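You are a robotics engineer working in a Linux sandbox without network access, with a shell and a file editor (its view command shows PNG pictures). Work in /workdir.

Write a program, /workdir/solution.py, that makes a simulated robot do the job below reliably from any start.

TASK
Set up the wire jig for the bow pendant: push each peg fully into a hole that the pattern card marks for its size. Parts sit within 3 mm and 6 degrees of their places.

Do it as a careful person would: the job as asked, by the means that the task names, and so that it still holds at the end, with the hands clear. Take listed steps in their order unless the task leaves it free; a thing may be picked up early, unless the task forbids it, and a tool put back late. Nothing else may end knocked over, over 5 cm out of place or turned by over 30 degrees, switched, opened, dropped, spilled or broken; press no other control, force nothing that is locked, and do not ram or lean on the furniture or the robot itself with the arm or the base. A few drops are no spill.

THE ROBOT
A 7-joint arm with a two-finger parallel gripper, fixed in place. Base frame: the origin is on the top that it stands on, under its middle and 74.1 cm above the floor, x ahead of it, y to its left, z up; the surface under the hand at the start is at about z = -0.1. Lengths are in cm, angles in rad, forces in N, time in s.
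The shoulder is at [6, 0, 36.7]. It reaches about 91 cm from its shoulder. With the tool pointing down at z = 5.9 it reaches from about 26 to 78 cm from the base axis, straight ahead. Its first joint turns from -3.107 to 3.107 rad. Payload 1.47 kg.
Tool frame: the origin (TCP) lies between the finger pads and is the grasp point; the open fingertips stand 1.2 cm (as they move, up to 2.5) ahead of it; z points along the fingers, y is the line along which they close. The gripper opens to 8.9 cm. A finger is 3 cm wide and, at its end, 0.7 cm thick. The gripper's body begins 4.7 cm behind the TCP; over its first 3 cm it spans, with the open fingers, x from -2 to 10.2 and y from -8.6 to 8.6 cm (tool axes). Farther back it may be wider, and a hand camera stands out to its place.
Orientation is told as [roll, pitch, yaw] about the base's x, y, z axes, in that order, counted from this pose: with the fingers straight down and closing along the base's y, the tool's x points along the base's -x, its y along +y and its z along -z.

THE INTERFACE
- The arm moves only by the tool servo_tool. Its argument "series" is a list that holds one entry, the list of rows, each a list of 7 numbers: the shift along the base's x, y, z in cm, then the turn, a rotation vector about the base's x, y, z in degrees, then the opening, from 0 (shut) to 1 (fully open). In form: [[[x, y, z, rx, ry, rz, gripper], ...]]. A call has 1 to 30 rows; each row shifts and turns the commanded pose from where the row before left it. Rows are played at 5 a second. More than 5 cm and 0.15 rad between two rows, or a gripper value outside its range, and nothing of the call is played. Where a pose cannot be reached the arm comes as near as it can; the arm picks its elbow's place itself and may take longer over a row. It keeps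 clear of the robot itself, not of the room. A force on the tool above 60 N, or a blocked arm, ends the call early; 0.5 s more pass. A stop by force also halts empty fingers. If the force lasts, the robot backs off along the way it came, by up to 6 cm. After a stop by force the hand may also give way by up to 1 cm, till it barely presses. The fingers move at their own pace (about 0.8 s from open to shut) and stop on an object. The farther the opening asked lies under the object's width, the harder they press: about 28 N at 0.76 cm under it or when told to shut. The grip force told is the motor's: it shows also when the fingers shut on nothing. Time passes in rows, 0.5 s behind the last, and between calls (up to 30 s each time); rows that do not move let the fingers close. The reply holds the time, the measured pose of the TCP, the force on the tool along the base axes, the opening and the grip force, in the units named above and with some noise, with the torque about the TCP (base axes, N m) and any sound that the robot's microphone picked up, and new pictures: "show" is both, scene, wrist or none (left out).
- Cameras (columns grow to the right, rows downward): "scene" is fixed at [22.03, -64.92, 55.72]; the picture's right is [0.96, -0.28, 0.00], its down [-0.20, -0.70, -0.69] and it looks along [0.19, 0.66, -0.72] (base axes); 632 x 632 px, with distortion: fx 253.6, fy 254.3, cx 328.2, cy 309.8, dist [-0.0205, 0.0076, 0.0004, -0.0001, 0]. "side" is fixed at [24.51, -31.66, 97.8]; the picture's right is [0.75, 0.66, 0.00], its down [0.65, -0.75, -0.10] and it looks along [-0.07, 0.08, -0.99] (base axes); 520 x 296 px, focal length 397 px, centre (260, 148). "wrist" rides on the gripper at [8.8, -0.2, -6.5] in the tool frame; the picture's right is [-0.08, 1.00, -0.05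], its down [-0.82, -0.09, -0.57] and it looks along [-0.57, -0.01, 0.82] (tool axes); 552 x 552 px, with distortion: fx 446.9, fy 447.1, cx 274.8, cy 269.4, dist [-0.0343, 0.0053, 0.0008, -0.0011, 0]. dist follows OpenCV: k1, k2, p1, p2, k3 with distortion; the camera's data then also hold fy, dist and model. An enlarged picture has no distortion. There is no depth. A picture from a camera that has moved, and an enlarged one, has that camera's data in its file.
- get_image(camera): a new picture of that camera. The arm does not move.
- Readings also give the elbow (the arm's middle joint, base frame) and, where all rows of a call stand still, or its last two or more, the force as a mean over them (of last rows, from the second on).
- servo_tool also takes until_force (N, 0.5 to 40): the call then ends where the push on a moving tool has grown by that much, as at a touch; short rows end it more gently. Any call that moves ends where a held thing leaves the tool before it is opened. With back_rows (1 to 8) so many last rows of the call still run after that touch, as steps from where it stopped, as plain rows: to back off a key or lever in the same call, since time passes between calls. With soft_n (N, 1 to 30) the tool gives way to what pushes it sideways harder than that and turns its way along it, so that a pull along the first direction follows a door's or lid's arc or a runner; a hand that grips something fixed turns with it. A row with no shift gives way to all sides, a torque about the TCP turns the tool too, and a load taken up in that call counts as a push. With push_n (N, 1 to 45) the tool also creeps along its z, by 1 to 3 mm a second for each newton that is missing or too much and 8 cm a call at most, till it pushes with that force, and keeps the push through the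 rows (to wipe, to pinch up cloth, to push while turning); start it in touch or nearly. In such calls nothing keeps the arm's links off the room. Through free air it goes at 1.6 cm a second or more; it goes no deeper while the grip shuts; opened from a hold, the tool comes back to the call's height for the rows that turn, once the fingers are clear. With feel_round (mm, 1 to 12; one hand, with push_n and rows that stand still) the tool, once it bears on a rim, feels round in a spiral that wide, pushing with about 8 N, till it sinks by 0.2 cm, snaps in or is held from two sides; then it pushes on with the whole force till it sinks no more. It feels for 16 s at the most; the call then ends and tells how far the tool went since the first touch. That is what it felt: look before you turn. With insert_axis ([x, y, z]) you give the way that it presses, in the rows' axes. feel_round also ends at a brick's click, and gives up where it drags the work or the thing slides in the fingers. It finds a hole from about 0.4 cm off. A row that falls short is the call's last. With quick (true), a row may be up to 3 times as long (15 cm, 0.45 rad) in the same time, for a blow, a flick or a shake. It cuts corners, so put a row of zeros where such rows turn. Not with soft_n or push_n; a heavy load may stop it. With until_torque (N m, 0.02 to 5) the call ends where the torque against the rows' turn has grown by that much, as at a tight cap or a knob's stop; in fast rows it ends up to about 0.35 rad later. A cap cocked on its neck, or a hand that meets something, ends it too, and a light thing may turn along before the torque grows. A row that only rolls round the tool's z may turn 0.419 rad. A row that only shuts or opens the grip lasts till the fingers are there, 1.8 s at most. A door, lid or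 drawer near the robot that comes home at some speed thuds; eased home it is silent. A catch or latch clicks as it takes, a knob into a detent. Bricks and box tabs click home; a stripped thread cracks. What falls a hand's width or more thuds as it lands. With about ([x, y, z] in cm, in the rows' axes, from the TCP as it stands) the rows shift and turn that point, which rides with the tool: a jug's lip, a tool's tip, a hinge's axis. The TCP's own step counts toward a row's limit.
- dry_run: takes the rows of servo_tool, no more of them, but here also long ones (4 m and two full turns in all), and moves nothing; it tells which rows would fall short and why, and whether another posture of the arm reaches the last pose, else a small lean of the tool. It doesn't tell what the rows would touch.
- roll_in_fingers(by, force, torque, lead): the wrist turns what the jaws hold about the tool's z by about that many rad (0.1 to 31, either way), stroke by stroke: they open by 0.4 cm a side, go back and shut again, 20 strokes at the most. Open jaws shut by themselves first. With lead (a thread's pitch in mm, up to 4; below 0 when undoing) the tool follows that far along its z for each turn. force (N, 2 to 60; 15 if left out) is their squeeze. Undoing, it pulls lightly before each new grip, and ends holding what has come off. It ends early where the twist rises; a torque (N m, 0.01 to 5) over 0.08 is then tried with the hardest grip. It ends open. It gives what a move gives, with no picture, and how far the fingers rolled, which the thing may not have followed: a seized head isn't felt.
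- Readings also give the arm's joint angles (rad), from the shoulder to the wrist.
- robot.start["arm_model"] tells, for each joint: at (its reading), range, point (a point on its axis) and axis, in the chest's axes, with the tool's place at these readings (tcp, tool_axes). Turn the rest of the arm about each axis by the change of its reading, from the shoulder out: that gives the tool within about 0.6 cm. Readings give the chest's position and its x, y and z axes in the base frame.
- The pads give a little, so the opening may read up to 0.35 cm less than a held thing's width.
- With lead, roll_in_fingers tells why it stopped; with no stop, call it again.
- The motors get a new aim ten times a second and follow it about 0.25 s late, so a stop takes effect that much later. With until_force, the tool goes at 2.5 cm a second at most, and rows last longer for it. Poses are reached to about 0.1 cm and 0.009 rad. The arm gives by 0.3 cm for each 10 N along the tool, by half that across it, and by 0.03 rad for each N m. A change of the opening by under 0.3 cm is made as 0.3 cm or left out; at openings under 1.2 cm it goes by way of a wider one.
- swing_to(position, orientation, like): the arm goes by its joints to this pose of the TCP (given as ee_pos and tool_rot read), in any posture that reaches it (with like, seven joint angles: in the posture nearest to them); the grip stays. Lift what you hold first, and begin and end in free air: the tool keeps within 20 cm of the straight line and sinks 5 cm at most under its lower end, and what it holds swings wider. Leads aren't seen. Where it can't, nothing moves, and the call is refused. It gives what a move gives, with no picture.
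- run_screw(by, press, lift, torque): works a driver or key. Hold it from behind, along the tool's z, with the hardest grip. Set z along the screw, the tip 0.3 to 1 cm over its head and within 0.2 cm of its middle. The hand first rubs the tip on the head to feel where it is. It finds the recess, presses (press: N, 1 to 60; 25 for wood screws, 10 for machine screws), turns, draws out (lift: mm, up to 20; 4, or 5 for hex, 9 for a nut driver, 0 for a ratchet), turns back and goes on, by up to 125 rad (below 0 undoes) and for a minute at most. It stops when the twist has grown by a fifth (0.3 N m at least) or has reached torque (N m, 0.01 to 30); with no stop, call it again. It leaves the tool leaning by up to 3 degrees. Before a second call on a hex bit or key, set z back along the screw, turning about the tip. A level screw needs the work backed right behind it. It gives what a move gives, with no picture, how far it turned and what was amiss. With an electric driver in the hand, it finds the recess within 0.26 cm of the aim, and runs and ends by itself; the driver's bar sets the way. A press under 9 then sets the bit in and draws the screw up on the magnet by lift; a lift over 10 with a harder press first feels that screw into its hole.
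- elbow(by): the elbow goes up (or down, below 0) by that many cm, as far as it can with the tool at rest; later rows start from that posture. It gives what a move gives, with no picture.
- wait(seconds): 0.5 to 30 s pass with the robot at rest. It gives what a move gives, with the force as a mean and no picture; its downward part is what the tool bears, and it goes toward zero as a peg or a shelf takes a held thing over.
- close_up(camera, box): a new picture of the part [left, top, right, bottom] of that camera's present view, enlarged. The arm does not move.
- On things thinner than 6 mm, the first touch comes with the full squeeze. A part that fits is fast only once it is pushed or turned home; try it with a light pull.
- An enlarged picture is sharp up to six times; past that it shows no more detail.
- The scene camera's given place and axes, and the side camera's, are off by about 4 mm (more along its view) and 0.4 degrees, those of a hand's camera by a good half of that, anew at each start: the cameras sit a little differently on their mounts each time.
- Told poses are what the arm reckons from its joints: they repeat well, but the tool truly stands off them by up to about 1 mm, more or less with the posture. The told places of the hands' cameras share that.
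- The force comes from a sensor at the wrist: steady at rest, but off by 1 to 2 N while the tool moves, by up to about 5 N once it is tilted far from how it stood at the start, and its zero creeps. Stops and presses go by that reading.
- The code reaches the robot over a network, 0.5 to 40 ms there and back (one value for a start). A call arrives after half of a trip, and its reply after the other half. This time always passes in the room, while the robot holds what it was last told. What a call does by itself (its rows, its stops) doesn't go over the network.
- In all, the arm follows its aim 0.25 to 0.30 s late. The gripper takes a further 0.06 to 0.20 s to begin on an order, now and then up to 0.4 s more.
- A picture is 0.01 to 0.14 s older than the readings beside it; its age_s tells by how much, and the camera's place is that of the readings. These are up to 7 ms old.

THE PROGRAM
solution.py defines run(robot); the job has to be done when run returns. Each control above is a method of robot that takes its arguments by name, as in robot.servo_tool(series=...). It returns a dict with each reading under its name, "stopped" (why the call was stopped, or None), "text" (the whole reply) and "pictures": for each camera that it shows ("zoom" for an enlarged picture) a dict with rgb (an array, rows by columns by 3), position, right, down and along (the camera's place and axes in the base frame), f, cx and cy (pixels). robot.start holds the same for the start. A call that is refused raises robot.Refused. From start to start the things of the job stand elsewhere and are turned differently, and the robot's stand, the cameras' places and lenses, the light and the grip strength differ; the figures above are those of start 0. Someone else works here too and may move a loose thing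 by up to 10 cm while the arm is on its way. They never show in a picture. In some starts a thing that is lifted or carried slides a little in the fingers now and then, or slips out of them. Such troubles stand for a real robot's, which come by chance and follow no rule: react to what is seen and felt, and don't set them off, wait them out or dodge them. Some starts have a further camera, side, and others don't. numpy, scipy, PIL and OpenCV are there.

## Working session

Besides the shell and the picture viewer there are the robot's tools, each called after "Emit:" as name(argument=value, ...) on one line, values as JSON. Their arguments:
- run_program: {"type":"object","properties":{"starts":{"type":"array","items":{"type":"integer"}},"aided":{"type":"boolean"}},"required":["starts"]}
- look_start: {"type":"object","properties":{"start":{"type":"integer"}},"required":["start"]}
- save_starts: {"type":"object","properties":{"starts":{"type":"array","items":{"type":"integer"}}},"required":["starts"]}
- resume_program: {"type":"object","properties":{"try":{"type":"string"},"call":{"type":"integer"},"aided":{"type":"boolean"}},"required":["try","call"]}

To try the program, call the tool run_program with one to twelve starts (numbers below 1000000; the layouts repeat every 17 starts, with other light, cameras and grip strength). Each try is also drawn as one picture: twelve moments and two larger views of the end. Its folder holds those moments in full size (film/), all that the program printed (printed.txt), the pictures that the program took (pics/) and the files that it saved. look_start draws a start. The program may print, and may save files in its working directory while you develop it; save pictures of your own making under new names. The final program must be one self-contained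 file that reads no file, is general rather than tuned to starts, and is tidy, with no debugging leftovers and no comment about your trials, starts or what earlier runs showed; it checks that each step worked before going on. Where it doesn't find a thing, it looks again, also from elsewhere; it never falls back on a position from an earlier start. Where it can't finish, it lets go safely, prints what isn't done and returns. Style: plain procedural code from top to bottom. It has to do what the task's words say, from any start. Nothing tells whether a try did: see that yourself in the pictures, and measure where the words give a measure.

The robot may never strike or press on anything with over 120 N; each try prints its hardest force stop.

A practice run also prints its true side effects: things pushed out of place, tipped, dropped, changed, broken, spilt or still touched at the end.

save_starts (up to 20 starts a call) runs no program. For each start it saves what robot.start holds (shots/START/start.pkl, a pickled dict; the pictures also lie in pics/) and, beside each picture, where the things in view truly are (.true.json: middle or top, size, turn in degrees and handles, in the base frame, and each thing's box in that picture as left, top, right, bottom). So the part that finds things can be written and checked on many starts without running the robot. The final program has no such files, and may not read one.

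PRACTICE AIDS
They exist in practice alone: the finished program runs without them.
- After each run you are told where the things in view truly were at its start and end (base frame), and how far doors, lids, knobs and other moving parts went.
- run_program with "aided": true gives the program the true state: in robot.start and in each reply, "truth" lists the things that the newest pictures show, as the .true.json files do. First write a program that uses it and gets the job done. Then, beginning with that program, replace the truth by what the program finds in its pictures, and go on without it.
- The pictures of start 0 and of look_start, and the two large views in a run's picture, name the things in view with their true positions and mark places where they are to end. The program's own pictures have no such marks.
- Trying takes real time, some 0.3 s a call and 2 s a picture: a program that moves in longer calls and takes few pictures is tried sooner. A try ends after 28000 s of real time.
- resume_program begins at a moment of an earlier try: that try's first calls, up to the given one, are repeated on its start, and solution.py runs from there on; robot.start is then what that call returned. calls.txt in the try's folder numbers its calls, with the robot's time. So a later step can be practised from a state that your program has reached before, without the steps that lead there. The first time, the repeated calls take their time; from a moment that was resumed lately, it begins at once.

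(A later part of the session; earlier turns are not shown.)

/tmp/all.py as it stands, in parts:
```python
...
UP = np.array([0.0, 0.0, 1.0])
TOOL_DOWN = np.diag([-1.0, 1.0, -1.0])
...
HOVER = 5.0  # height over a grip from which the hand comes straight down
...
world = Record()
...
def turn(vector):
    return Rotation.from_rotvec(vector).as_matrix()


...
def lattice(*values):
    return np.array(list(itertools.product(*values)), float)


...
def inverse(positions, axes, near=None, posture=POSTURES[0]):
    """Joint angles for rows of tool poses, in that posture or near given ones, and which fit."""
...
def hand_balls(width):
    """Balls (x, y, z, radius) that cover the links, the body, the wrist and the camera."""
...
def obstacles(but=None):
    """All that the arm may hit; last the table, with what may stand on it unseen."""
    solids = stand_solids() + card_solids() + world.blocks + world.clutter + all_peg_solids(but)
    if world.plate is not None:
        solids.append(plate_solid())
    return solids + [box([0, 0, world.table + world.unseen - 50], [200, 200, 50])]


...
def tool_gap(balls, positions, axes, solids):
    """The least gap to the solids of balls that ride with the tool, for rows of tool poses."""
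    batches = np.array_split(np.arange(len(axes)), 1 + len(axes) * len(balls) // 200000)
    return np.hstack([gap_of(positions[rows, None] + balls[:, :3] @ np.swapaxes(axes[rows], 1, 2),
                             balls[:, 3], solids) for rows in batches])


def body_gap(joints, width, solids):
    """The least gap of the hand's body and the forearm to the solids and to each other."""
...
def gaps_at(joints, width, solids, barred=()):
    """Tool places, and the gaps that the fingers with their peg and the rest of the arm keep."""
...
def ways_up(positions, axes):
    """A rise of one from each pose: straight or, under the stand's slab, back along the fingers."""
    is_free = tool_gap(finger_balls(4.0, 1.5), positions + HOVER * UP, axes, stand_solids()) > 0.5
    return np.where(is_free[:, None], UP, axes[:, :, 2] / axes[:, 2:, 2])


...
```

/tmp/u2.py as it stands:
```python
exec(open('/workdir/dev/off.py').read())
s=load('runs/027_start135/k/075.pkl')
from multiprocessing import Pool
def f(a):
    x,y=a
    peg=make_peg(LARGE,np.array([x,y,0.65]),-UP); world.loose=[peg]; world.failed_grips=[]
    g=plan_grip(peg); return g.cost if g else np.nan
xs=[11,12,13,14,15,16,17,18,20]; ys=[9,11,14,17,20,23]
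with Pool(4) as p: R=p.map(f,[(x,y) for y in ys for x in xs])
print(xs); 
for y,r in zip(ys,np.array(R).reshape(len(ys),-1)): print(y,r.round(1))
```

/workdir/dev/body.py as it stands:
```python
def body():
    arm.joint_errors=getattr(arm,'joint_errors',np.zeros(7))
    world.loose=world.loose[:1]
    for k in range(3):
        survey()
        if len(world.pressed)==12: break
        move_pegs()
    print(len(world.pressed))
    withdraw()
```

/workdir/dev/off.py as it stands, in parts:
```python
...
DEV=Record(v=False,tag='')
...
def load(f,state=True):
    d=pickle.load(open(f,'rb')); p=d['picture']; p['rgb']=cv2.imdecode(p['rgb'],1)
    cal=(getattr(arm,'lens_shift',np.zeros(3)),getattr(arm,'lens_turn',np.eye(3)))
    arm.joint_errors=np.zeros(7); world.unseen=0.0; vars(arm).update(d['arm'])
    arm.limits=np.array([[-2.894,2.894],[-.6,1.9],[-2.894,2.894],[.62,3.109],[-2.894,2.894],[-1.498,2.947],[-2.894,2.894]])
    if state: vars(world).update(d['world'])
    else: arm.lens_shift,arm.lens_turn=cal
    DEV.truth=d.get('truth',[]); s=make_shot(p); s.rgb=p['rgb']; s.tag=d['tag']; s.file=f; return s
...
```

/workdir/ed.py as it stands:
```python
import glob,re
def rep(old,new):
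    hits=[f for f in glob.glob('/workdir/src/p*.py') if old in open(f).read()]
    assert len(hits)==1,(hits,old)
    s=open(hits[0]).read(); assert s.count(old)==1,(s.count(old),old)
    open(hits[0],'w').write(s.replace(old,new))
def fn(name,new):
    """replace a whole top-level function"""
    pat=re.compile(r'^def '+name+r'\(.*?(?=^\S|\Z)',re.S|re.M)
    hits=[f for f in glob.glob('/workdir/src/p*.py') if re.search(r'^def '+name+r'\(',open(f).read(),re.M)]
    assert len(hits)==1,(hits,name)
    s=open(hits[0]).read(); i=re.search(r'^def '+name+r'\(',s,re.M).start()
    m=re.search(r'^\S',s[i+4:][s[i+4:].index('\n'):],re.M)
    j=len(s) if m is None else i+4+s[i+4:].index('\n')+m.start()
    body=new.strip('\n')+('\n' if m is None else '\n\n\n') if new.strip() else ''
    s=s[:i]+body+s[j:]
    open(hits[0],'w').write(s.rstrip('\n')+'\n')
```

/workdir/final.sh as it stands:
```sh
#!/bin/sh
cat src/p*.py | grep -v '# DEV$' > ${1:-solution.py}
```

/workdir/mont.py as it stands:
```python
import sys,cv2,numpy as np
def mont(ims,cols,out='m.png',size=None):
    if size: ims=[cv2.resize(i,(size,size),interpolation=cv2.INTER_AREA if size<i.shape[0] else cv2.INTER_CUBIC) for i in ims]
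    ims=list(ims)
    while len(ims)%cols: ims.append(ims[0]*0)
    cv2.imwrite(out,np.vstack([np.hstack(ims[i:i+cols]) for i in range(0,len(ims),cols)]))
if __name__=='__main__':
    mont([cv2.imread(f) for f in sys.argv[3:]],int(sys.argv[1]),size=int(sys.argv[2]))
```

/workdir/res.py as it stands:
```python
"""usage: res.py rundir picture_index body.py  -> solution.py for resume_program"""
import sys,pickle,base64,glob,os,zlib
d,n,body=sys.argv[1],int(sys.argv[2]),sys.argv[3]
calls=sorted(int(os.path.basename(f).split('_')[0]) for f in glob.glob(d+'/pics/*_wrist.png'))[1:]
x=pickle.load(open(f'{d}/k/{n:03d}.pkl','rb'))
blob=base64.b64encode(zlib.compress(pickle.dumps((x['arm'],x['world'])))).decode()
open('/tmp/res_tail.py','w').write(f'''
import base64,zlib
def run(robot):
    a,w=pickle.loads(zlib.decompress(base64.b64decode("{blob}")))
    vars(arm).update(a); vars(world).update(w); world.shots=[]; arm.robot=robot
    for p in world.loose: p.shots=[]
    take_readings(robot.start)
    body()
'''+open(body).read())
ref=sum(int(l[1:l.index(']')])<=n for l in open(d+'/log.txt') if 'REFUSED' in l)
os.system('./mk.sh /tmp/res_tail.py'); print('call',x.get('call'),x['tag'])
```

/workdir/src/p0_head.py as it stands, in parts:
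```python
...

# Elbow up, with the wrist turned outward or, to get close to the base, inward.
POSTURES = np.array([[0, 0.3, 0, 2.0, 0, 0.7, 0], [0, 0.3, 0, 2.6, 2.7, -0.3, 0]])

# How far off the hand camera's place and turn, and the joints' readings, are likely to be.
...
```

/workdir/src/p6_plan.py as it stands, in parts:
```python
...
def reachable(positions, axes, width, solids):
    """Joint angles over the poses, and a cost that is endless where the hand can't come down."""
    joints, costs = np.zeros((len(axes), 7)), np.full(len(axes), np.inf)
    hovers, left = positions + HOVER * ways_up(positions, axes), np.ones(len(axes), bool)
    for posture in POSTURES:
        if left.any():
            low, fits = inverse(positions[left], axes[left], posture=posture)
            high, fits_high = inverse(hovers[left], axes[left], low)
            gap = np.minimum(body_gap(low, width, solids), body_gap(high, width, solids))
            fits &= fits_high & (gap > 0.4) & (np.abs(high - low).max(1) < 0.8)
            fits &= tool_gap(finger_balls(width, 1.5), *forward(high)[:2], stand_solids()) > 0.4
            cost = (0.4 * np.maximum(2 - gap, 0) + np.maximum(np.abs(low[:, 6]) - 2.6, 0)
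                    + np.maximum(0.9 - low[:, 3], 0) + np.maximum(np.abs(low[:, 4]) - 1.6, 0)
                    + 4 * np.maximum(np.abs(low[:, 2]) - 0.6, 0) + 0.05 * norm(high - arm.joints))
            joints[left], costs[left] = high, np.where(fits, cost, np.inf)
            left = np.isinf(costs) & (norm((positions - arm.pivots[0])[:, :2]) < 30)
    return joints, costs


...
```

```bash
cd /workdir && export OMP_NUM_THREADS=1 OPENBLAS_NUM_THREADS=1 && cat > /tmp/u3.py <<'E'
exec(open('/workdir/dev/off.py').read())
s=load('runs/027_start135/k/075.pkl'); DEV.v=True
world.loose=world.loose[:1]
peg=world.loose[0]; solids=obstacles(but=peg)
rows=lattice(np.radians([-30,-15,0,15,30]),np.radians([42,56]),[0])
T=(turn(rows[:, :1] * UP)@ turn(rows[:, 1:2] * [0, 1, 0]) @ TOOL_DOWN)
P=peg.middle-2.6*T[:,:,2]+UP
hg=tool_gap(hand_balls(3.0),P,T,solids)
for post in ([0, 0.3, 0, 2.0, 0, 0.7, 0],[0, 0.3, 0.6, 2.4, 0, 0.9, 0],[0, 0.3, -0.6, 2.4, 0, 0.9, 0]):
  low,f=inverse(P,T,posture=np.array(post)); g=body_gap(low,3.0,solids)
  high,f2=inverse(P+HOVER*ways_up(P,T),T,low); g2=gaps_at(high,3.0,solids)[1]
  print(post)
  for r,a,b,c,d,e,h in zip(np.degrees(rows[:,:2]).round(),hg,low,f,g,g2,f2): print(r,round(a,2),b,c,round(d,2),e,h)
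print(pickle.load(open(sorted(glob.glob('shots/*/start.pkl'))[0],'rb'))['arm_model']['range'])
E
python3 /tmp/u3.py
```

```text
[0, 0.3, 0, 2.0, 0, 0.7, 0]
[-30.  42.] -0.89 [0.21 0.39 0.05 2.87 0.87 0.64 2.89] False -0.38 [1.75 1.84] False
[-30.  56.] 0.26 [0.04 0.59 0.05 2.68 0.64 0.86 2.89] False 0.49 [3.7  2.81] False
[-15.  42.] 0.49 [0.33 0.4  0.05 2.81 0.67 0.67 2.89] False 0.95 [2.73 3.24] False
[-15.  56.] 1.26 [0.2  0.6  0.04 2.61 0.5  0.91 2.89] False 0.99 [3.88 2.31] False
[ 0. 42.] 1.12 [0.45 0.41 0.04 2.76 0.49 0.7  2.89] False 0.6 [2.66 4.  ] False
[ 0. 56.] 1.54 [ 0.36  0.62  0.03  2.55  0.38  0.95 -2.89] False 1.78 [4.   3.25] False
[15. 42.] 0.49 [ 0.59  0.42  0.03  2.72  0.34  0.73 -2.89] False 1.03 [2.5 4. ] False
[15. 56.] 0.25 [ 0.52  0.63  0.02  2.49  0.26  0.99 -2.89] False 0.51 [4.   1.77] False
[30. 42.] -0.89 [ 0.72  0.43  0.02  2.69  0.2   0.75 -2.89] False -0.01 [1.57 2.56] False
[30. 56.] -0.04 [ 0.68  0.64  0.01  2.46  0.16  1.02 -2.89] False -0.0 [ 4.   -1.91] False
[0, 0.3, 0.6, 2.4, 0, 0.9, 0]
[-30.  42.] -0.89 [-0.47  0.46  0.55  2.91  0.38  0.47 -2.89] False -0.93 [1.45 3.26] False
[-30.  56.] 0.26 [-0.62  0.7   0.5   2.71  0.09  0.71 -2.79] True 0.26 [4.   2.81] True
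[-15.  42.] 0.49 [-0.34  0.47  0.53  2.85  0.16  0.55 -2.82] True 0.49 [2.34 4.  ] True
[-15.  56.] 1.26 [-0.43  0.7   0.49  2.63  0.    0.81 -2.77] True 1.26 [4.   2.31] True
[ 0. 42.] 1.12 [-0.19  0.49  0.51  2.79  0.01  0.63 -2.79] True 1.12 [3.03 4.  ] True
[ 0. 56.] 1.54 [-0.26  0.72  0.49  2.56 -0.1   0.9  -2.75] True 1.54 [4.   3.25] True
[15. 42.] 0.49 [-0.05  0.5   0.51  2.73 -0.13  0.69 -2.78] True 0.49 [2.34 4.  ] True
[15. 56.] 0.25 [-0.09  0.74  0.5   2.5  -0.19  0.98 -2.74] True 0.25 [4.   1.75] True
[30. 42.] -0.89 [ 0.09  0.51  0.51  2.69 -0.25  0.75 -2.78] True -0.89 [1.47 2.56] False
[30. 56.] -0.04 [ 0.08  0.75  0.49  2.45 -0.27  1.04 -2.76] True -0.04 [ 4.   -1.91] True
[0, 0.3, -0.6, 2.4, 0, 0.9, 0]
[-30.  42.] -0.89 [ 0.79  0.45 -0.44  2.83  1.09  0.83  2.88] True -0.89 [1.72 2.04] False
[-30.  56.] 0.26 [ 0.63  0.67 -0.43  2.64  0.95  1.1   2.84] True 0.26 [3.78 2.81] False
[-15.  42.] 0.49 [ 0.92  0.46 -0.45  2.78  0.94  0.84  2.89] False 0.5 [2.52 4.  ] False
[-15.  56.] 1.26 [ 0.79  0.69 -0.44  2.57  0.83  1.12  2.86] True 1.26 [3.94 2.31] False
[ 0. 42.] 1.12 [ 1.05  0.48 -0.46  2.73  0.8   0.85  2.89] False 1.1 [2.89 4.  ] False
[ 0. 56.] 1.54 [ 0.95  0.7  -0.45  2.51  0.73  1.14  2.87] True 1.54 [4.   3.03] False
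[15. 42.] 0.49 [ 1.19  0.49 -0.47  2.69  0.68  0.86  2.89] True 0.49 [2.17 4.  ] False
[15. 56.] 0.25 [ 1.11  0.72 -0.46  2.46  0.63  1.15  2.86] True 0.25 [4.   1.76] False
[30. 42.] -0.89 [ 1.33  0.51 -0.48  2.67  0.57  0.85  2.87] True -0.89 [1.4  2.56] False
[30. 56.] -0.04 [ 1.27  0.73 -0.46  2.43  0.54  1.14  2.85] True -0.04 [ 4.   -1.91] False
[[-3.05433, 3.05433], [-2.02458, 2.05949], [-3.05433, 3.05433], [-0.05236, 3.15905], [-3.05433, 3.05433], [-1.65806, 3.10669], [-3.05433, 3.05433]]
```

```bash
cd /workdir && export OMP_NUM_THREADS=1 OPENBLAS_NUM_THREADS=1 && python3 - <<'E'
from ed import *
rep('''# Elbow up, with the wrist turned outward or, to get close to the base, inward.
POSTURES = np.array([[0, 0.3, 0, 2.0, 0, 0.7, 0], [0, 0.3, 0, 2.6, 2.7, -0.3, 0]])
''','''# Elbow up and wrist outward; close to the base also wrist inward or, failing that, elbow aside.
POSTURES = np.array([[0, 0.3, 0, 2.0, 0, 0.7, 0], [0, 0.3, 0, 2.6, 2.7, -0.3, 0],
                     [0, 0.3, 0.6, 2.4, 0, 0.9, 0]])
POSTURE_COSTS = (0, 0, 3)
''')
rep('''    for posture in POSTURES:
''','''    for posture, posture_cost in zip(POSTURES, POSTURE_COSTS):
''')
rep('np.where(fits, cost, np.inf)\n            left','np.where(fits, cost + posture_cost, np.inf)\n            left')
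E
time python3 /tmp/u2.py; python3 res.py runs/027_start135 75 dev/body.py
```

```text
[11, 12, 13, 14, 15, 16, 17, 18, 20]
9 [ nan  nan 12.5 11.6 13.  12.6  8.6  8.1  7.5]
11 [ nan 12.5 10.3 10.4 10.4 10.5 10.5 10.9 10.1]
14 [10.8 10.6 10.6 10.3 10.4 10.5 10.6 10.9  7. ]
17 [10.8  nan 10.6 10.8 10.5 11.1 10.   9.9  9.5]
20 [10.8  nan  nan 10.9 11.7 10.3 10.3  9.5  9.4]
23 [10.7 10.6 10.3 10.5 10.6 10.1 10.   9.5  9.3]
call 700 close
real	0m20.398s
user	0m38.476s
sys	0m0.259s
```

Emit:
resume_program(try="027_start135", call=690)

```text
start 135: the program ran to its end; ended at 1381 s after 123 calls; force stops 0; side effects: none; picture: runs/031_start135/film.png
truly, at the start (base frame, cm): wire jig plate middle [22.4, -19.4, 0.4], turned -101.0 degrees; small peg middle [30.9, 7.9, 0.2], turned -3.0 degrees; medium peg middle [35.1, 3.3, 1.0], turned -91.0 degrees; small peg middle [29.5, -6.6, 0.2], turned 164.0 degrees; large peg middle [20.8, 7.3, 1.0], turned -87.0 degrees; small peg middle [26.6, 6.6, 1.0], turned -77.0 degrees; medium peg middle [33.8, -5.5, 1.0], turned 148.0 degrees; medium peg middle [22.9, -48.1, 1.0], turned -54.0 degrees; small peg middle [16.3, -34.3, 1.0], turned -127.0 degrees; large peg middle [29.5, -35.5, 1.0], turned 127.0 degrees; small peg middle [31.0, -39.6, 1.0], turned 87.0 degrees; medium peg middle [6.7, -44.4, 0.4], turned -75.0 degrees; small peg middle [32.3, -44.0, 0.2], turned 86.0 degrees; pattern card middle [45.5, -23.4, 12.8], turned -96.0 degrees; brooch back middle [31.5, 17.7, 3.0], turned -63.0 degrees; steel bench block middle [31.5, 17.7, 0.9], turned -63.0 degrees
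truly, at the end (base frame, cm): wire jig plate middle [22.4, -19.4, 0.4], turned -101.0 degrees; small peg middle [27.7, -15.8, 1.8], turned 59.0 degrees; medium peg middle [19.3, -23.4, 1.8], turned -151.0 degrees; small peg middle [17.6, -20.7, 1.8], turned 0.0 degrees; large peg middle [25.9, -13.1, 1.8], turned 86.0 degrees; small peg middle [18.4, -16.4, 1.8], turned -151.0 degrees; medium peg middle [26.8, -20.2, 1.8], turned 118.0 degrees; medium peg middle [21.1, -14.5, 1.8], turned 66.0 degrees; small peg middle [26.0, -24.6, 1.8], turned -143.0 degrees; large peg middle [23.4, -26.4, 1.8], turned 128.0 degrees; small peg middle [21.9, -10.1, 1.8], turned 147.0 degrees; medium peg middle [22.4, -19.4, 1.8], turned -90.0 degrees; small peg middle [18.5, -27.8, 1.8], turned 111.0 degrees; pattern card middle [45.5, -23.4, 12.8], turned -96.0 degrees; left peg block middle [23.5, 0.7, 0.5], turned -95.0 degrees; right peg block middle [19.7, -41.2, 0.5], turned -95.0 degrees
12
```

```bash
cd /workdir && grep -v -E "STOP|press |box |plate" runs/031_start135/log.txt | cut -c1-190 | head -50
```

```text
[3] survey placed 11 11
[15] boxes [array([23.44,  0.59,  0.58]), array([ 19.74, -41.15,   0.51]), array([31.41, 17.57,  0.95]), array([31.41, 17.57,  3.55])]
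[15]   loose 2 [13.74 10.92  0.61] [ 0.  0. -1.] 0.62 4.19
[15] PICK 2 [13.74 10.92  0.61] [ 0.  0. -1.] cost 10.38 seat [-0.4   0.    2.35] [-0.83  0.    0.56] [-0.27  0.63  0.52  2.39 -0.04  1.15 -2.79]
[15]   way [array([ 18., -16.,  14.]), array([22., 11.,  9.]), array([23., 11.,  7.])]
[16]   glimpse 0.75 1.0 [0.   0.04 0.06] 
[16]   down [ 0.09 -0.02 -0.06] 
[16]   no insertion False
[16]   set down 92 [ 20.46 -51.54   0.68] [-1. -0.  0.] 4.43 0.25
[16]   way [array([23., 10., 10.]), array([ 22., -21.,  11.]), array([ 21., -52.,  11.]), array([ 22., -52.,   8.])]
[19]   loose 2 [ 20.46 -51.65   0.72] [-1.  0.  0.] 0.83 3.0
[19] PICK 2 [ 20.46 -51.65   0.72] [-1.  0.  0.] cost 2.03 seat [-0.2  -0.    2.49] [-0.56  0.   -0.83] [-1.79  0.82  0.15  1.85  1.1   1.02 -2.55]
[19]   way [array([ 19., -52.,  11.]), array([ 19., -52.,   7.])]
[20]   glimpse 0.89 1.0 [-0.06  0.06 -0.08] 
[20]   down [0.02 0.   0.05] 
[20]   way [array([ 18., -51.,   9.]), array([ 22., -33.,   9.]), array([ 27., -15.,   9.])]
[21]   held 0.65 [-0.1  -0.04  0.    0.  ] 0.67 [0.01 0.   0.5  0.11]
[21]   over B2  [-0.77  0.28  0.03  2.52  0.21  0.93  0.13]
[21]   push 3.5 -0.12 [0.4 0.1 0.1]
[22]   held 0.58 [0.08 0.   0.   0.  ] 0.64 [0.12 0.   0.5  0.11]
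[22]   ON PLATE -0.01 
[22] PLATE few [np.int64(2)] 24
[22]   push 3.5 0.14 [ 0.5 -0.3  0.3]
[22]   push 6 0.13 [ 0.8 -0.4  0.4]
[22]   push 6 0.15 [ 0.5 -0.1  0.6]
[22]   way [array([ 27., -13.,  16.]), array([ 24., -12.,  14.]), array([ 26., -13.,  11.])]
[22]   PRESSED True -0.13 12.41 24.93 [-0.18  0.12 -0.66]
[25] survey placed 12 12
```

```bash
cd /workdir && cp -r src bak/src6 && ./final.sh && python3 dev/lint.py solution.py; wc -l solution.py; cat src/p3*.py src/p4*.py | grep -v '# DEV$'
```

```text
unused top {'run'}
undefined top row
undefined top column
undefined top y
undefined top x
1959 lines
1958 solution.py


# ---------------------------------------------------------------- the plate and the card

def flat_points(middle, axes, half, step):
    """A raster of points on the plane through middle that the first two axes span."""
    x, y = np.meshgrid(*(np.arange(-h, h + step / 2, step) for h in half))
    return middle + x[..., None] * axes[:, 0] + y[..., None] * axes[:, 1]


def peaks(values, reach, least):
    """Rows and columns of the local maxima of at least that height, highest first."""
    tops = cv2.dilate(values, np.ones((2 * reach + 1, 2 * reach + 1), np.uint8))
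    rows, columns = np.nonzero((values == tops) & (values > least))
    order = np.argsort(-values[rows, columns])
    return rows[order], columns[order]


def dark_spots(shot, middle, axes, half, pitch):
    """Small dark spots on a plane, in pitches along its axes."""
    points = flat_points(middle, axes, half, pitch / 16)
    pixels = project(shot, points)
    grey = blur(grey_at(shot, pixels) * in_view(shot, pixels), 1.1)
    ring = np.min([np.roll(grey, np.round(5 * way[:2]).astype(int), (0, 1))
                   for way in heading(circle(12))], 0)
    depth = blur(np.maximum(ring - grey, 0), 1.2) * in_view(shot, pixels)
    return ((points[peaks(depth, 5, 0.04)] - middle) @ axes)[:400, :2] / pitch


def warp(homography, points):
    return cv2.perspectiveTransform(points[..., :2].reshape(-1, 1, 2).astype(float),
                                    homography).reshape(points.shape[:-1] + (2,))


def grow_lattice(spots, seed):
    """The square lattice through one spot: its homography, its spots and their cells."""
    offsets = spots - spots[seed]
    near = offsets[np.abs(norm(offsets) - 1) < 0.25]
    pairs = [(a, b) for a in near for b in near if np.linalg.det(unit(np.array([a, b]))) > 0.96]
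    if len(near) < 3 or not pairs:
        return None
    homography = np.vstack([np.column_stack([*pairs[0], spots[seed]]), [0, 0, 1]])
    for reach in (1.5, 2.5, 4.5, 9.5, 9.5):
        places = warp(np.linalg.inv(homography), spots)
        cells = np.round(places)
        members = (norm(places - cells) < 0.13) & (np.abs(cells).max(1) < reach)
        if members.sum() < min(4 * reach, 18):
            return None
        homography = cv2.findHomography(cells[members], spots[members])[0]
        if homography is None or np.linalg.cond(homography) > 1e7:
            return None
    return homography, members, cells[members]


def best_window(shot, to_pixels, cells):
    """Which 9 by 5 cells of a lattice are the grid: dots inside, labels along two sides."""
    def patches(places, half):
        pixels = to_pixels(places[..., None, :] + lattice(*[np.linspace(-half, half, 7)] * 2))
        grey = grey_at(shot, pixels)
        return grey - grey.mean(-1, keepdims=True), in_view(shot, pixels).all(-1)

    dot = np.median(patches(cells, 0.24)[0], axis=0)
    rim = np.array([(x, -3) for x in range(-4, 5)] + [(-5, y) for y in range(-2, 3)])
    layout = np.vstack([GRID[:, :2], rim, -rim])
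    counts = [len(GRID), len(rim), len(rim)]
    worth = np.repeat([[1, -1, 0], [-1, -1, 0.5], [-1, 0.5, -0.5]], counts, axis=0)
    ranked = []
    for quarter, x, y in lattice(range(4), range(-5, 6), range(-5, 6)):
        spin = yawed(quarter * math.pi / 2)[:2, :2]
        if (np.abs((cells - (x, y)) @ spin) < (4.5, 2.5)).all(1).sum() < max(16, 0.6 * len(cells)):
            continue
        grey, seen = patches(layout @ spin.T + (x, y), 0.24)
        ink = patches(np.clip(layout, (-4.87, -2.9), (4.87, 2.9)) @ spin.T + (x, y), 0.17)[0]
        is_blank = np.ptp(ink, axis=1) < 0.25 * np.ptp(dot)
        is_blank[:len(GRID)] &= np.ptp(grey[:len(GRID)], axis=1) < 0.25 * np.ptp(dot)
        kind = np.where(is_blank, 1, np.where(unit(grey) @ unit(dot) > 0.72, 0, 2))
        ranked.append((worth[np.arange(len(kind)), kind] @ seen, GRID[:, :2] @ spin.T + (x, y)))
    ranked.sort(key=lambda entry: -entry[0])
    if not ranked or ranked[0][0] < 16 or (ranked[1:] and ranked[0][0] - ranked[1][0] < 4):
        return None
    return ranked[0][1]


def find_grid(shot, middle, axes, half, pitch):
    """Pixels of the 9 by 5 dots of a labelled grid that lies near the given plane, or None."""
    def to_pixels(cells):
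        return project(shot, middle + pitch * warp(homography, cells) @ axes[:, :2].T)

    spots = dark_spots(shot, middle, axes, half, pitch)
    used = np.zeros(len(spots), bool)
    for seed in range(len(spots)):
        grown = None if used[seed] else grow_lattice(spots, seed)
        if grown is not None:
            homography, members, cells = grown
            used |= members
            window = best_window(shot, to_pixels, cells)
            if window is not None:
                return to_pixels(window)
    return None


def grid_record(numbers, slope=0.0):
    x, y, z, yaw, pitch = numbers
    grid = Record(middle=np.array([x, y, z]), yaw=yaw, pitch=pitch, slope=slope,
                  axes=yawed(yaw, slope))
    grid.holes = grid.middle + pitch * GRID @ grid.axes.T
    return grid


def fit_grid(guess, sightings, free):
    """Fit the free ones of x, y, z, yaw and pitch to rows of (shot, which dots, pixels)."""
    numbers = np.array([*guess.middle, guess.yaw, guess.pitch])

    def misses(values):
        numbers[free] = values
        holes = grid_record(numbers, guess.slope).holes
        return np.concatenate([(project(shot, holes[which]) - pixels).ravel()
                               for shot, which, pixels in sightings])

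    numbers[free] = least_squares(misses, numbers[free], loss="soft_l1", f_scale=0.5).x
    return grid_record(numbers, guess.slope)


def sight_dots(shot, grid):
    """The exact middles of those dots that show about where the grid has them."""
    offsets = flat_points(np.zeros(3), grid.axes, (0.3, 0.3), 0.025).reshape(-1, 3)
    inner, ring = offsets[norm(offsets) < 0.24], offsets[np.abs(norm(offsets) - 0.28) < 0.02]
    places = grid.holes.copy()
    for _ in range(4):
        ring_pixels = project(shot, places[:, None] + grid.pitch * ring)
        around = grey_at(shot, ring_pixels)
        grey = grey_at(shot, project(shot, places[:, None] + grid.pitch * inner))
        dark = np.median(around, axis=1)[:, None] - grey
        full = np.clip(0.5 * np.percentile(dark, 80, axis=1), 0.08, 0.4)[:, None]
        weight = np.clip(1.5 * dark / full - 0.5, 0, 1)
        places += grid.pitch * (weight @ inner) / (weight.sum(1)[:, None] + 1)
    good = (in_view(shot, ring_pixels).all(1) & (around.std(1) < 0.07)
            & (np.abs(weight.mean(1) - 0.45) < 0.3) & (norm(places - grid.holes) < grid.pitch / 4))
    return shot, good, project(shot, places[good])


def rim_fits(plate, shots):
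    """Whether the plate's rim matches better there than it would with the holes counted wrongly."""
    rim = rim_of(PLATE_SIZE * [1, 1, 0] / PITCH / 2) + lattice((0, -1, 1), (0, -1, 1), [0])[:, None]
    paths = plate.middle + plate.pitch * rim @ plate.axes.T
    return np.argmax(sum(edge_match(shot, paths, roughly=True).sum(1) for shot in shots)) == 0


def find_plate(shot):
    """The plate anywhere in the picture, or None. One picture tells its height only roughly."""
    known = world.plate
    height, pitch = (1.2, 0.97 * PITCH) if known is None else (known.middle[2], known.pitch)
    reach = (shot.eye[2] - height) / max(-shot.axes[2, 2], 0.6)
    middle = np.r_[(shot.eye + reach * shot.axes[:, 2])[:2], height]
    pixels = find_grid(shot, middle, np.eye(3), (reach, reach), pitch)
    if pixels is None:
        return None
    rough = [(shot, slice(None), pixels)]
    fits = [fit_grid(grid_record([*middle, yaw, pitch]), rough, [0, 1, 3]) for yaw in circle(3)]
    plate = min(fits, key=lambda fit: norm(project(shot, fit.holes) - pixels).sum())
    plate = fit_grid(plate, rough, [0, 1, 2, 3])
    sighting = sight_dots(shot, plate)
    if sighting[1].sum() < 12 or abs(plate.middle[2] - height) > 5:
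        return None
    plate = fit_grid(plate, [sighting], [0, 1, 2, 3])
    return plate if rim_fits(plate, [shot]) else None


def calibrate(shots, touch=None):
    """From views of the plate from all sides: its exact place and size, and the arm's errors."""
    found = [(shot, plate) for shot, plate in zip(shots, map(find_plate, shots)) if plate]
    way = sum(plate.axes[:, 0] for _, plate in found)
    sightings = [sight_dots(shot, plate) for shot, plate in found if plate.axes[:, 0] @ way > 1.5]
    if len(sightings) < 4:
        return False

    def misses(values):
        world.plate, arm.joint_errors = grid_record(values[:5]), values[11:]
        arm.lens_shift, arm.lens_turn = values[5:8], turn(values[8:11])
        for shot in shots:
            place_eye(shot)
        off_touch = true_pose(*touch)[0][2] - PAD_END - values[2] if touch else 0
        return np.concatenate([(project(shot, world.plate.holes[which]) - pixels).ravel()
                               for shot, which, pixels in sightings]
                              + [values[5:] / LIKELY_ERRORS, [off_touch / 0.003]])

    yaw = math.atan2(way[1], way[0])
    guess = np.r_[world.plate.middle, yaw, world.plate.pitch, np.zeros_like(LIKELY_ERRORS)]
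    left = np.abs(misses(least_squares(misses, guess, loss="soft_l1", x_scale="jac").x))
    if np.percentile(left, 90) > 2:
        misses(guess)
        return False
    world.scale = world.plate.pitch / PITCH
    world.table = world.plate.middle[2] - PLATE_SIZE[2] * world.scale
    return True


def find_card(shot, guess):
    pixels = find_grid(shot, guess.middle, guess.axes, (40, 24), CARD_PITCH)
    if pixels is None:
        return None
    card = fit_grid(guess, [(shot, slice(None), pixels)], [0, 1, 2, 3])
    return card if np.median(norm(project(shot, card.holes) - pixels)) < 3 else None


def read_pattern(shot, card):
    """The size marked for each hole: gold is small, black is medium and white is large."""
    def ring_colour(radius):
        ring = radius * card.pitch * heading(circle(24)) @ card.axes.T
        return np.median(colour_at(shot, project(shot, card.holes[:, None] + ring)), axis=1)

    if not in_view(shot, project(shot, card.holes)).all():
        return {}
    paper = ring_colour(0.62)
    mark = ring_colour(0.2) - paper
    outline = np.min([ring_colour(r).mean(1) for r in (0.46, 0.48, 0.5, 0.52)], 0) - paper.mean(1)
    pattern = {}
    for hole, (red, green, blue) in enumerate(mark):
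        if red - blue > 0.35:
            pattern[hole] = SMALL
        elif green < -0.4:
            pattern[hole] = MEDIUM
        elif green - outline[hole] > 0.1:
            pattern[hole] = LARGE
    return pattern


# ---------------------------------------------------------------- getting to know the jig

def bench_axes():
    """The level directions along the row of things, and from the robot toward the card."""
    across = world.plate.axes[:, 1]
    back = across * np.sign(across @ (world.plate.middle - arm.pivots[0]))
    return np.cross(back, UP), back


def locate_plate():
    for shot in look_around():
        world.plate = find_plate(shot)
        if world.plate is not None:
            world.table = world.plate.middle[2] - PLATE_SIZE[2]
            return True
    return False


def read_card():
    """Look at the card until two views agree on the pattern."""
    side, back = bench_axes()
    guess = grid_record([*(world.plate.middle + 22 * back + 12 * UP),
                         math.atan2(side[1], side[0]), CARD_PITCH], CARD_SLOPE)
    patterns = []
    for distance, slant, shift in ((42, 0.25, 0), (42, -0.25, 0), (48, 0, 0), (46, 0.5, 8),
                                   (46, -0.5, -8), (36, 0, 0), (54, 0.2, 0), (54, -0.2, 0)):
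        shot = look_at(guess.middle - UP + shift * side, distance, back - 0.9 * UP + slant * side)
        card = shot and find_card(shot, guess)
        if card is not None:
            guess, pattern = card, read_pattern(shot, card)
            if pattern and pattern in patterns:
                world.card, world.pattern = card, pattern
                return True
            patterns.append(pattern)
    return False


def feel_plate():
    """The told pose with the fingertips on the plate, whose height the camera tells less well."""
    set_opening(1.6)
    axes = np.array([yawed(yaw) @ TOOL_DOWN for yaw in circle(12)])
    for offset in ((0, 0, 0), (-6, 0, 0), (6, 0, 0)):
        spot = world.plate.middle + world.plate.axes @ offset
        above = spot + (PAD_END + 7) * UP
        joints, fits = inverse(np.tile(above, (len(axes), 1)), axes)
        fits &= body_gap(inverse(np.tile(above - 7 * UP, (len(axes), 1)), axes, joints)[0],
                         arm.width, stand_solids() + card_solids()) > 1.5
        best = np.argmin(norm(joints - arm.joints) + 100 * ~fits)
        if not (fits[best] and travel(above, axes[best], joints[best])):
            continue
        came_down = move_by(-5.5 * UP, until_force=6)
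        touched = came_down and not move_by(-3 * UP, step=0.1, until_force=3)
        touch, height = arm.told, arm.position[2] - PAD_END
        move_to(above, axes[best])
        if touched and abs(height - spot[2]) < 1.2:
            return touch
    return None


def measure_jig():
    """Find the plate's exact place, height and size, and with them the camera's mount."""
    for first in world.plate.yaw + np.array([0, 0.4, 0.8]):
        views = zip(heading(first + circle(8)), (0.55, 0.1) * 4, (20, 28, 27, 24) * 2)
        shots = list(filter(None, [look_at(world.plate.middle, distance, slant * way - UP)
                                   for way, slant, distance in views]))
        touch = calibrate(shots) and feel_plate()
        if touch and calibrate(shots, touch):
            return True
    return False
```

```bash
cd /workdir && cat src/p5*.py | grep -v '# DEV$'
```

```text
# ---------------------------------------------------------------- matching outlines

def segments(shot, path):
    """Middles, doubled directions and lengths that a path's pieces have in a picture."""
    pixels = project(shot, path)
    dx, dy = np.moveaxis(np.diff(pixels, axis=-2), -1, 0)
    return ((pixels[..., 1:, :] + pixels[..., :-1, :]) / 2,
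            unit(np.stack([dx * dx - dy * dy, 2 * dx * dy], -1)), np.hypot(dx, dy))


def edge_match(shot, path, roughly=False):
    """For each piece of a path: 1 on an edge along it, 0 on nothing, -1 on an edge across it."""
    middles, directions, _ = segments(shot, path)
    return (sample(shot.wide_edges if roughly else shot.edges, middles) * directions).sum(-1)


def shows(shot, points, solids):
    return in_view(shot, project(shot, points)) & ~hidden(points, shot.eye, solids)


def screens():
    """The big things that can hide a peg."""
    return stand_solids()[:1] + card_solids()[:1] + [plate_solid()] + world.blocks + world.clutter


def rim_of(half):
    """A path round the top of a box, from the box's middle."""
    ends = np.array([[-1, -1, 1], [1, -1, 1], [1, 1, 1], [-1, 1, 1], [-1, -1, 1]]) * half
    return np.vstack([np.linspace(a, b, 16, endpoint=False) for a, b in zip(ends, ends[1:])]
                     + [ends[-1]])


def fit_box(solid, shots):
    """The box set onto its outline, how well that matches and in how many views it shows."""
    rim = solid.centre + rim_of(solid.half) @ solid.axes.T
    seen = [shows(shot, rim[1:], screens()[:2]) for shot in shots]
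    moves = 0.25 * NUDGES
    for _ in range(6):
        centres, axes = solid.centre + moves[:, :3], turn(moves[:, 3:4] * UP / 7) @ solid.axes
        halves = solid.half * (1 + moves[:, 4:] / solid.half[0])
        paths = centres[:, None] + (rim_of(1) * halves[:, None]) @ np.swapaxes(axes, 1, 2)
        totals = sum(edge_match(shot, paths) @ part for shot, part in zip(shots, seen) if any(part))
        best = np.argmax(totals)
        solid, moves = box(centres[best], halves[best], axes[best]), 0.65 * moves
    return solid, np.max(totals) / (np.sum(seen) + 1), np.sum(seen) / len(rim)


def edge_map(shots, points):
    """The pictures' mean edge field on a level raster that is turned as the plate is."""
    field, views = np.zeros(points.shape[:2] + (2,)), np.full(points.shape[:2], 1.0)
    ways = 0.01 * heading(world.plate.yaw + circle(8)[:4, None, None]) * [[-1], [1]]
    for shot in shots:
        seen = shows(shot, points, screens()[:2])
        if seen.any():
            matches = edge_match(shot, points[seen][:, None] + ways)[..., 0]
            field[seen] += (matches[:2] - matches[2:]).T / 2
            views += seen
    return blur(field / views[..., None], 0.8)


def find_boxes(shots, sizes, taken):
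    """Boxes of about one of these sizes on the table, other than the taken ones."""
    step = 0.25
    middle = np.r_[world.plate.middle[:2], world.table + np.mean(sizes, axis=0)[2]]
    points = flat_points(middle, world.plate.axes, (64, 34), step)
    field = edge_map(shots, points)
    shapes = list(itertools.product(np.array(sizes) / 2, circle(120)[:60]))
    scores, choices = np.zeros(field.shape[:2]), np.zeros(field.shape[:2], int)
    for index, (half, yaw) in enumerate(shapes):
        rim, reach = rim_of(half) @ yawed(yaw).T, int(norm(half) / step) + 1
        columns, rows = (np.round((rim[1:] + rim[:-1]) / 2 / step).astype(int) + reach).T[:2]
        kernel = np.zeros((2 * reach + 1, 2 * reach + 1))
        kernel[rows, columns] = np.repeat([1, -1, 1, -1], 16) / 64
        score = cv2.filter2D(np.float32(field @ heading(2 * yaw)[:2]), -1, kernel)
        choices[score > scores], scores = index, np.maximum(score, scores)
    found = []
    for row, column in list(zip(*peaks(scores, 6, 0.15)))[:60]:
        half, yaw = shapes[choices[row, column]]
        solid = box(points[row, column] - half[2] * UP, half, yawed(world.plate.yaw + yaw))
        inner = solid.centre + rim_of(half * [0.7, 0.7, 0]) @ solid.axes.T
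        if all(distance_to(other, inner).min() > 0 for other in taken + found):
            solid, match, views = fit_box(solid, shots)
            if match > 0.52 and views > 1.7:
                found.append(solid)
    return found


# ---------------------------------------------------------------- finding pegs

def make_peg(size, middle, axis):
    """A peg by the middle of its head and the direction from its pin to its head."""
    return Record(size=size, middle=middle, axis=axis, radius=HEAD_RADII[size] * world.scale)


def axes_about(axis):
    across = unit(np.cross(UP, axis) if abs(axis[2]) < 0.999 else np.cross(axis, [1.0, 0, 0]))
    return np.column_stack([np.cross(across, axis), across, axis])


def peg_solids(peg):
    """Head and pin."""
    head, pin, thin = np.array([HEAD_LENGTH / 2, PIN_LENGTH / 2, PIN_RADIUS]) * world.scale
    axes = axes_about(peg.axis)
    return [box(peg.middle, [peg.radius, peg.radius, head], axes, is_round=True),
            box(peg.middle - (head + pin) * peg.axis, [thin, thin, pin], axes, is_round=True)]


def cylinder_outlines(middles, axes, radius, half, eye, bevels=(0, BEVEL)):
    """Paths over what shows of cylinders: the near end, a side, half the far end, a side."""
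    toward = eye - middles
    along = (toward * axes).sum(-1, keepdims=True)
    out = toward - along * axes
    edge = np.arccos(np.minimum(radius / norm(out), 1))[:, None]
    angles = (edge * np.r_[np.ones(22), np.linspace(1, -1, 9), -np.ones(6)]
              + np.r_[circle(16), np.zeros(21)])[..., None]
    levels = np.r_[np.ones(16), np.linspace(1, -1, 7), -np.ones(7), np.linspace(-1, 1, 7)][:, None]
    levels, out = levels * np.sign(along)[:, None], unit(out)
    radii = np.reshape(radius, (-1, 1, 1)) - bevels[0] * (levels == -1) - bevels[1] * (levels == 1)
    spokes = np.cos(angles) * out[:, None] + np.sin(angles) * np.cross(axes, out)[:, None]
    return middles[:, None] + half * levels * axes[:, None] + radii * spokes


def peg_outlines(peg, middles, axes, eye):
    head, pin, thin = np.array([HEAD_LENGTH / 2, PIN_LENGTH / 2, PIN_RADIUS]) * world.scale
    return [cylinder_outlines(middles, axes, peg.radius, head, eye),
            cylinder_outlines(middles - (head + pin) * axes, axes, thin, pin, eye, (CHAMFER, 0))]


def outline_weights(peg, shot, solids):
    """The share that each piece has of a peg's outline in a picture; nought where it is hidden."""
    eye, points, weights = shot.eye, [], []
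    paths = peg_outlines(peg, peg.middle[None], peg.axis[None], eye)
    for (path,), other_part in zip(paths, peg_solids(peg)[::-1]):
        points.append((path[1:] + path[:-1]) / 2)
        rays = points[-1] + np.linspace(-2, 2, 21)[:, None, None] * unit(eye - points[-1])
        is_free = (distance_to(other_part, rays) > 0.04).all(0)
        weights.append(segments(shot, path)[2] * OUTLINE_WEIGHTS * is_free)
    return np.hstack(weights) / np.sum(weights) * shows(shot, np.vstack(points), solids)


def views_of(peg, shots, solids):
    """The pictures in which a good part of the peg's outline shows, each with its weights."""
    views = [(shot, outline_weights(peg, shot, solids)) for shot in shots
             if in_view(shot, project(shot, peg.middle))]
    return [(shot, weights) for shot, weights in views if weights.sum() > 0.45]


def peg_match(peg, middles, axes, views, roughly=False):
    """How well outlines of poses near the peg's match, and in how many full views it shows."""
    total, count = np.zeros(len(middles)), 1e-6
    for shot, weights in views:
        paths = peg_outlines(peg, middles, axes, shot.eye)
        total += np.hstack([edge_match(shot, path, roughly) for path in paths]) @ weights
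        count += weights.sum()
    return total / count, count


def has_its_colour(peg, shots):
    """Small pegs are gold, though their tops glare; medium ones are black, large ones white."""
    inside = peg.middle + 0.5 * peg.radius * NUDGES[::9, :3]
    colours = np.vstack([(colour_at(shot, project(shot, inside)) - shot.usual)
                         [shows(shot, inside, screens())] for shot in shots] + [np.zeros(3)])
    yellow, bright = colours[:, 0] - colours[:, 2], np.median(colours[:, 1])
    if peg.size == SMALL:
        return np.quantile(yellow, 0.7) > 0.25
    has_its_shade = bright < -0.2 if peg.size == MEDIUM else bright > -0.35
    return has_its_shade and np.quantile(yellow, 0.4) < 0.3


def floor_under(points):
    """The height of the table, the plate or the block under each point."""
    heights = np.full(points.shape[:-1], world.table)
    for solid in [plate_solid()] + world.blocks + world.clutter:
        inside = (np.abs((points - solid.centre) @ solid.axes) < solid.half)[..., :2].all(-1)
        heights[inside] = solid.centre[2] + solid.half[2]
    return heights


def depths_of(radius, axes):
    """How far the head and the pin reach down from the head's middle."""
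    upright, level = axes[..., 2] * world.scale, norm(axes[..., :2])
    return (HEAD_LENGTH / 2 * np.abs(upright) + radius * level,
            (HEAD_LENGTH / 2 + PIN_LENGTH) * upright + PIN_RADIUS * level)


def oddness(radius, middles, axes):
    """What speaks against poses: floating, sinking where there is no hole, leaning, pin up."""
    floor, (head, pin) = floor_under(middles), depths_of(radius, axes)
    height, lowest = middles[:, 2] - floor, np.maximum(head, pin)
    off_floor = np.maximum(height - lowest, np.where(floor > world.table, head, lowest) - height)
    lean = np.minimum(np.abs(axes[:, 2]), norm(axes[:, :2]))
    return (0.4 * np.maximum(off_floor - 0.05, 0) + 0.2 * np.minimum(lean, 0.25)
            + 0.2 * (axes[:, 2] < -0.7) * (floor > world.table))


def fit_peg(peg, shots, steps=(0.2, 0.1, 0.06, 0.03)):
    """The resting peg set onto its outlines, with its match and the number of its views."""
    solids = screens()
    for step in steps:
        views = views_of(peg, shots, solids)
        for _ in range(4):
            middles = peg.middle + step * FEW_NUDGES[:, :3]
            axes = unit(peg.axis + step * FEW_NUDGES[:, 3:] @ axes_about(peg.axis)[:, :2].T)
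            matches, count = peg_match(peg, middles, axes, views, roughly=step > 0.09)
            matches -= oddness(peg.radius, middles, axes)
            best = np.argmax(matches)
            peg = make_peg(peg.size, middles[best], axes[best])
            if best == 0:
                break
    peg.match, peg.views, peg.shots = matches[best], count, [shot for shot, _ in views]
    if abs(peg.axis[2]) > 0.99 or abs(peg.axis[2]) < 0.12:
        peg.axis = unit(peg.axis * ([0, 0, 1] if abs(peg.axis[2]) > 0.5 else [1, 1, 0]))
    return peg


def busy_spots(shots, middle, half):
    """Spots on the floor where the pictures show edges of several directions close together."""
    spots = flat_points(middle, world.plate.axes, half, 0.25).reshape(-1, 3)
    spots[:, 2] = floor_under(spots)
    total, views = np.zeros(len(spots)), np.zeros(len(spots))
    for shot in shots:
        edges = shot.edges * (norm(shot.edges) > 0.4)[..., None]
        busy = blur(norm(edges), 9) - norm(blur(edges, 9))
        seen = shows(shot, spots + 1.2 * UP, screens())
        total[seen] += sample(busy, project(shot, spots[seen] + 1.2 * UP))
        views += seen
    return spots[(views >= 2) & (total > 0.07 * views)]


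def likely_pegs(shots, spots):
    """For each spot the resting peg whose head matches best there, best first."""
    poses = [(UP, PIN_LENGTH), (-UP, 0)] + [(way, 0) for way in heading(circle(16)[:8])]
    poses += [(unit(way + 0.8 * UP), 0) for way in heading(circle(10))]
    sizes = np.repeat(range(3), len(poses))
    axes, lifts = (np.array(column * 3) for column in zip(*poses))
    radii, half = np.array(HEAD_RADII)[sizes] * world.scale, HEAD_LENGTH * world.scale / 2
    rises = np.outer(lifts * world.scale + depths_of(radii, axes)[0], UP)
    tiles = np.unique(np.floor(spots / [3, 3, 0.1]), axis=0, return_inverse=True)[1].ravel()
    solids, ranked = screens(), []
    for tile in set(tiles):
        places = spots[tiles == tile]
        middle = places.mean(0)
        total, views = np.zeros((len(places), len(axes))), np.full(len(places), 0.4)
        for shot in shots:
            seen = shows(shot, places + 1.2 * UP, solids)
            if seen.any():
                outlines = cylinder_outlines(middle + rises, axes, radii, half, shot.eye)
                pixels, directions, lengths = segments(shot, outlines)
                lengths *= OUTLINE_WEIGHTS
                directions *= (lengths / lengths.sum(1, keepdims=True))[..., None]
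                shifts = project(shot, places[seen] + 1.2 * UP) - project(shot, middle + 1.2 * UP)
                pixels = np.float32(pixels) + np.float32(shifts)[:, None, None]
                edges = sample(shot.wide_edges, pixels)
                total[seen] += np.einsum("sokc,okc->so", edges, np.float32(directions))
                views += seen
        ranked += zip(total.max(1) / views, places, total.argmax(1))
    ranked.sort(key=lambda entry: -entry[0])
    return [make_peg(sizes[pose], place + rises[pose], axes[pose])
            for match, place, pose in ranked if match > 0.23]


def best_pose(guess, shots):
    """Fit a guess and, if it's at all like a peg, the other ways that one could rest there."""
    peg = fit_peg(guess, shots)
    if peg.match < 0.28:
        return peg
    floor = np.r_[peg.middle[:2], floor_under(peg.middle[None])]
    fits = [peg]
    for size in range(3):
        other = make_peg(size, peg.middle, peg.axis)
        if has_its_colour(other, shots):
            head, pin = depths_of(other.radius, UP)
            poses = [(pin, UP), (head, UP if floor[2] > world.table else -UP)]
            if abs(peg.axis[2]) < 1:
                level = unit(peg.axis * [1, 1, 0])
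                poses += [(other.radius, end * level) for end in (1, -1)]
                poses += [(peg.middle[2] - floor[2], unit(end * level + slant * UP))
                          for end in (1, -1) for slant in (0.8, -0.5)]
            fits += [fit_peg(make_peg(size, floor + height * UP, axis), shots)
                     for height, axis in poses]
    merits = [fit.match + 0.03 * min(fit.views, 3) + has_its_colour(fit, shots) for fit in fits]
    return fits[np.argmax(merits)]


def find_pegs(shots, middle, half):
    """The pegs that the pictures show within a patch of the table, and what may be further ones."""
    pegs, doubts, tried = [], [], []
    for guess in likely_pegs(shots, busy_spots(shots, middle, half)):
        if (any(norm(guess.middle - other.middle) < 0.6 for other in tried)
                or any(norm(guess.middle - peg.middle) < peg.radius + 0.55 for peg in pegs)):
            continue
        tried.append(guess)
        peg = best_pose(guess, shots)
        others = screens() + [peg_solids(other)[0] for other in pegs]
        is_apart = all(distance_to(other, peg.middle) > 0.6 * peg.radius for other in others)
        if is_apart and peg.match > 0.3 and has_its_colour(peg, shots):
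            (pegs if peg.match > 0.53 and peg.views > 1.5 else doubts).append(peg)
    return pegs, sorted(doubts, key=lambda doubt: -doubt.match * min(doubt.views, 2.5))


def in_room(held, position, axes):
    return make_peg(held.size, position + axes @ held.middle, axes @ held.axis)


def in_hand(peg, position, axes):
    return make_peg(peg.size, (peg.middle - position) @ axes, peg.axis @ axes)


def tip_of(peg):
    return peg.middle - (HEAD_LENGTH / 2 + PIN_LENGTH) * world.scale * peg.axis


def see_held(shot):
    """Correct how the peg is thought to sit between the pads, in which it may have slid."""
    shot = Record(**{**vars(shot), "clear": np.full_like(shot.clear, 255)})
    before, closing = in_room(arm.held, shot.tool, shot.tool_axes), shot.tool_axes[:, 1]
    sight = unit(before.middle - shot.eye)
    ways = np.array([unit(np.cross(closing, sight)), closing, sight])

    def best_move(near, spans, roughly=False):
        steps = lattice(*(np.linspace(-1, 1, count) for count in (17, 5, 3, 15)))
        moves = near + np.unique(steps * spans, axis=0)
        middles = before.middle + moves[:, :3] @ ways
        axes = turn(moves[:, 3:] * closing) @ before.axis
        peg = make_peg(before.size, middles[len(moves) // 2], axes[len(moves) // 2])
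        peg.radius *= 0.975  # its sides sink into the pads
        matches = peg_match(peg, middles, axes, views_of(peg, [shot], []), roughly)[0]
        best = np.argmax(matches - 0.1 * norm(moves))
        return matches[best], moves[best]

    match, move = best_move([0, 0, 0.2, 0], [0.2, 0.08, 0.2, 0])
    move[2] = 0
    slid_match, slide = best_move(best_move(0, [1.0, 0.08, 0.5, 0.8], roughly=True)[1],
                                  [0.12, 0.04, 0.15, 0.12])
    if slid_match > match + (0.05 if abs(slide[0]) > 0.15 else 0.14):
        match, move = slid_match, slide * [1, 1, 0.5, 1]
    if match > 0.35:
        middle, axis = before.middle + move[:3] @ ways, turn(move[3] * closing) @ before.axis
        arm.held = in_hand(make_peg(before.size, middle, axis), shot.tool, shot.tool_axes)
```

```bash
cd /workdir && grep -n -i -E "DEV|trace|start [0-9]|trial|earlier|debug" solution.py; awk 'length>100' solution.py | wc -l; python3 -c "import solution" && cp solution.py bak/final1.py
```

```text
0
```

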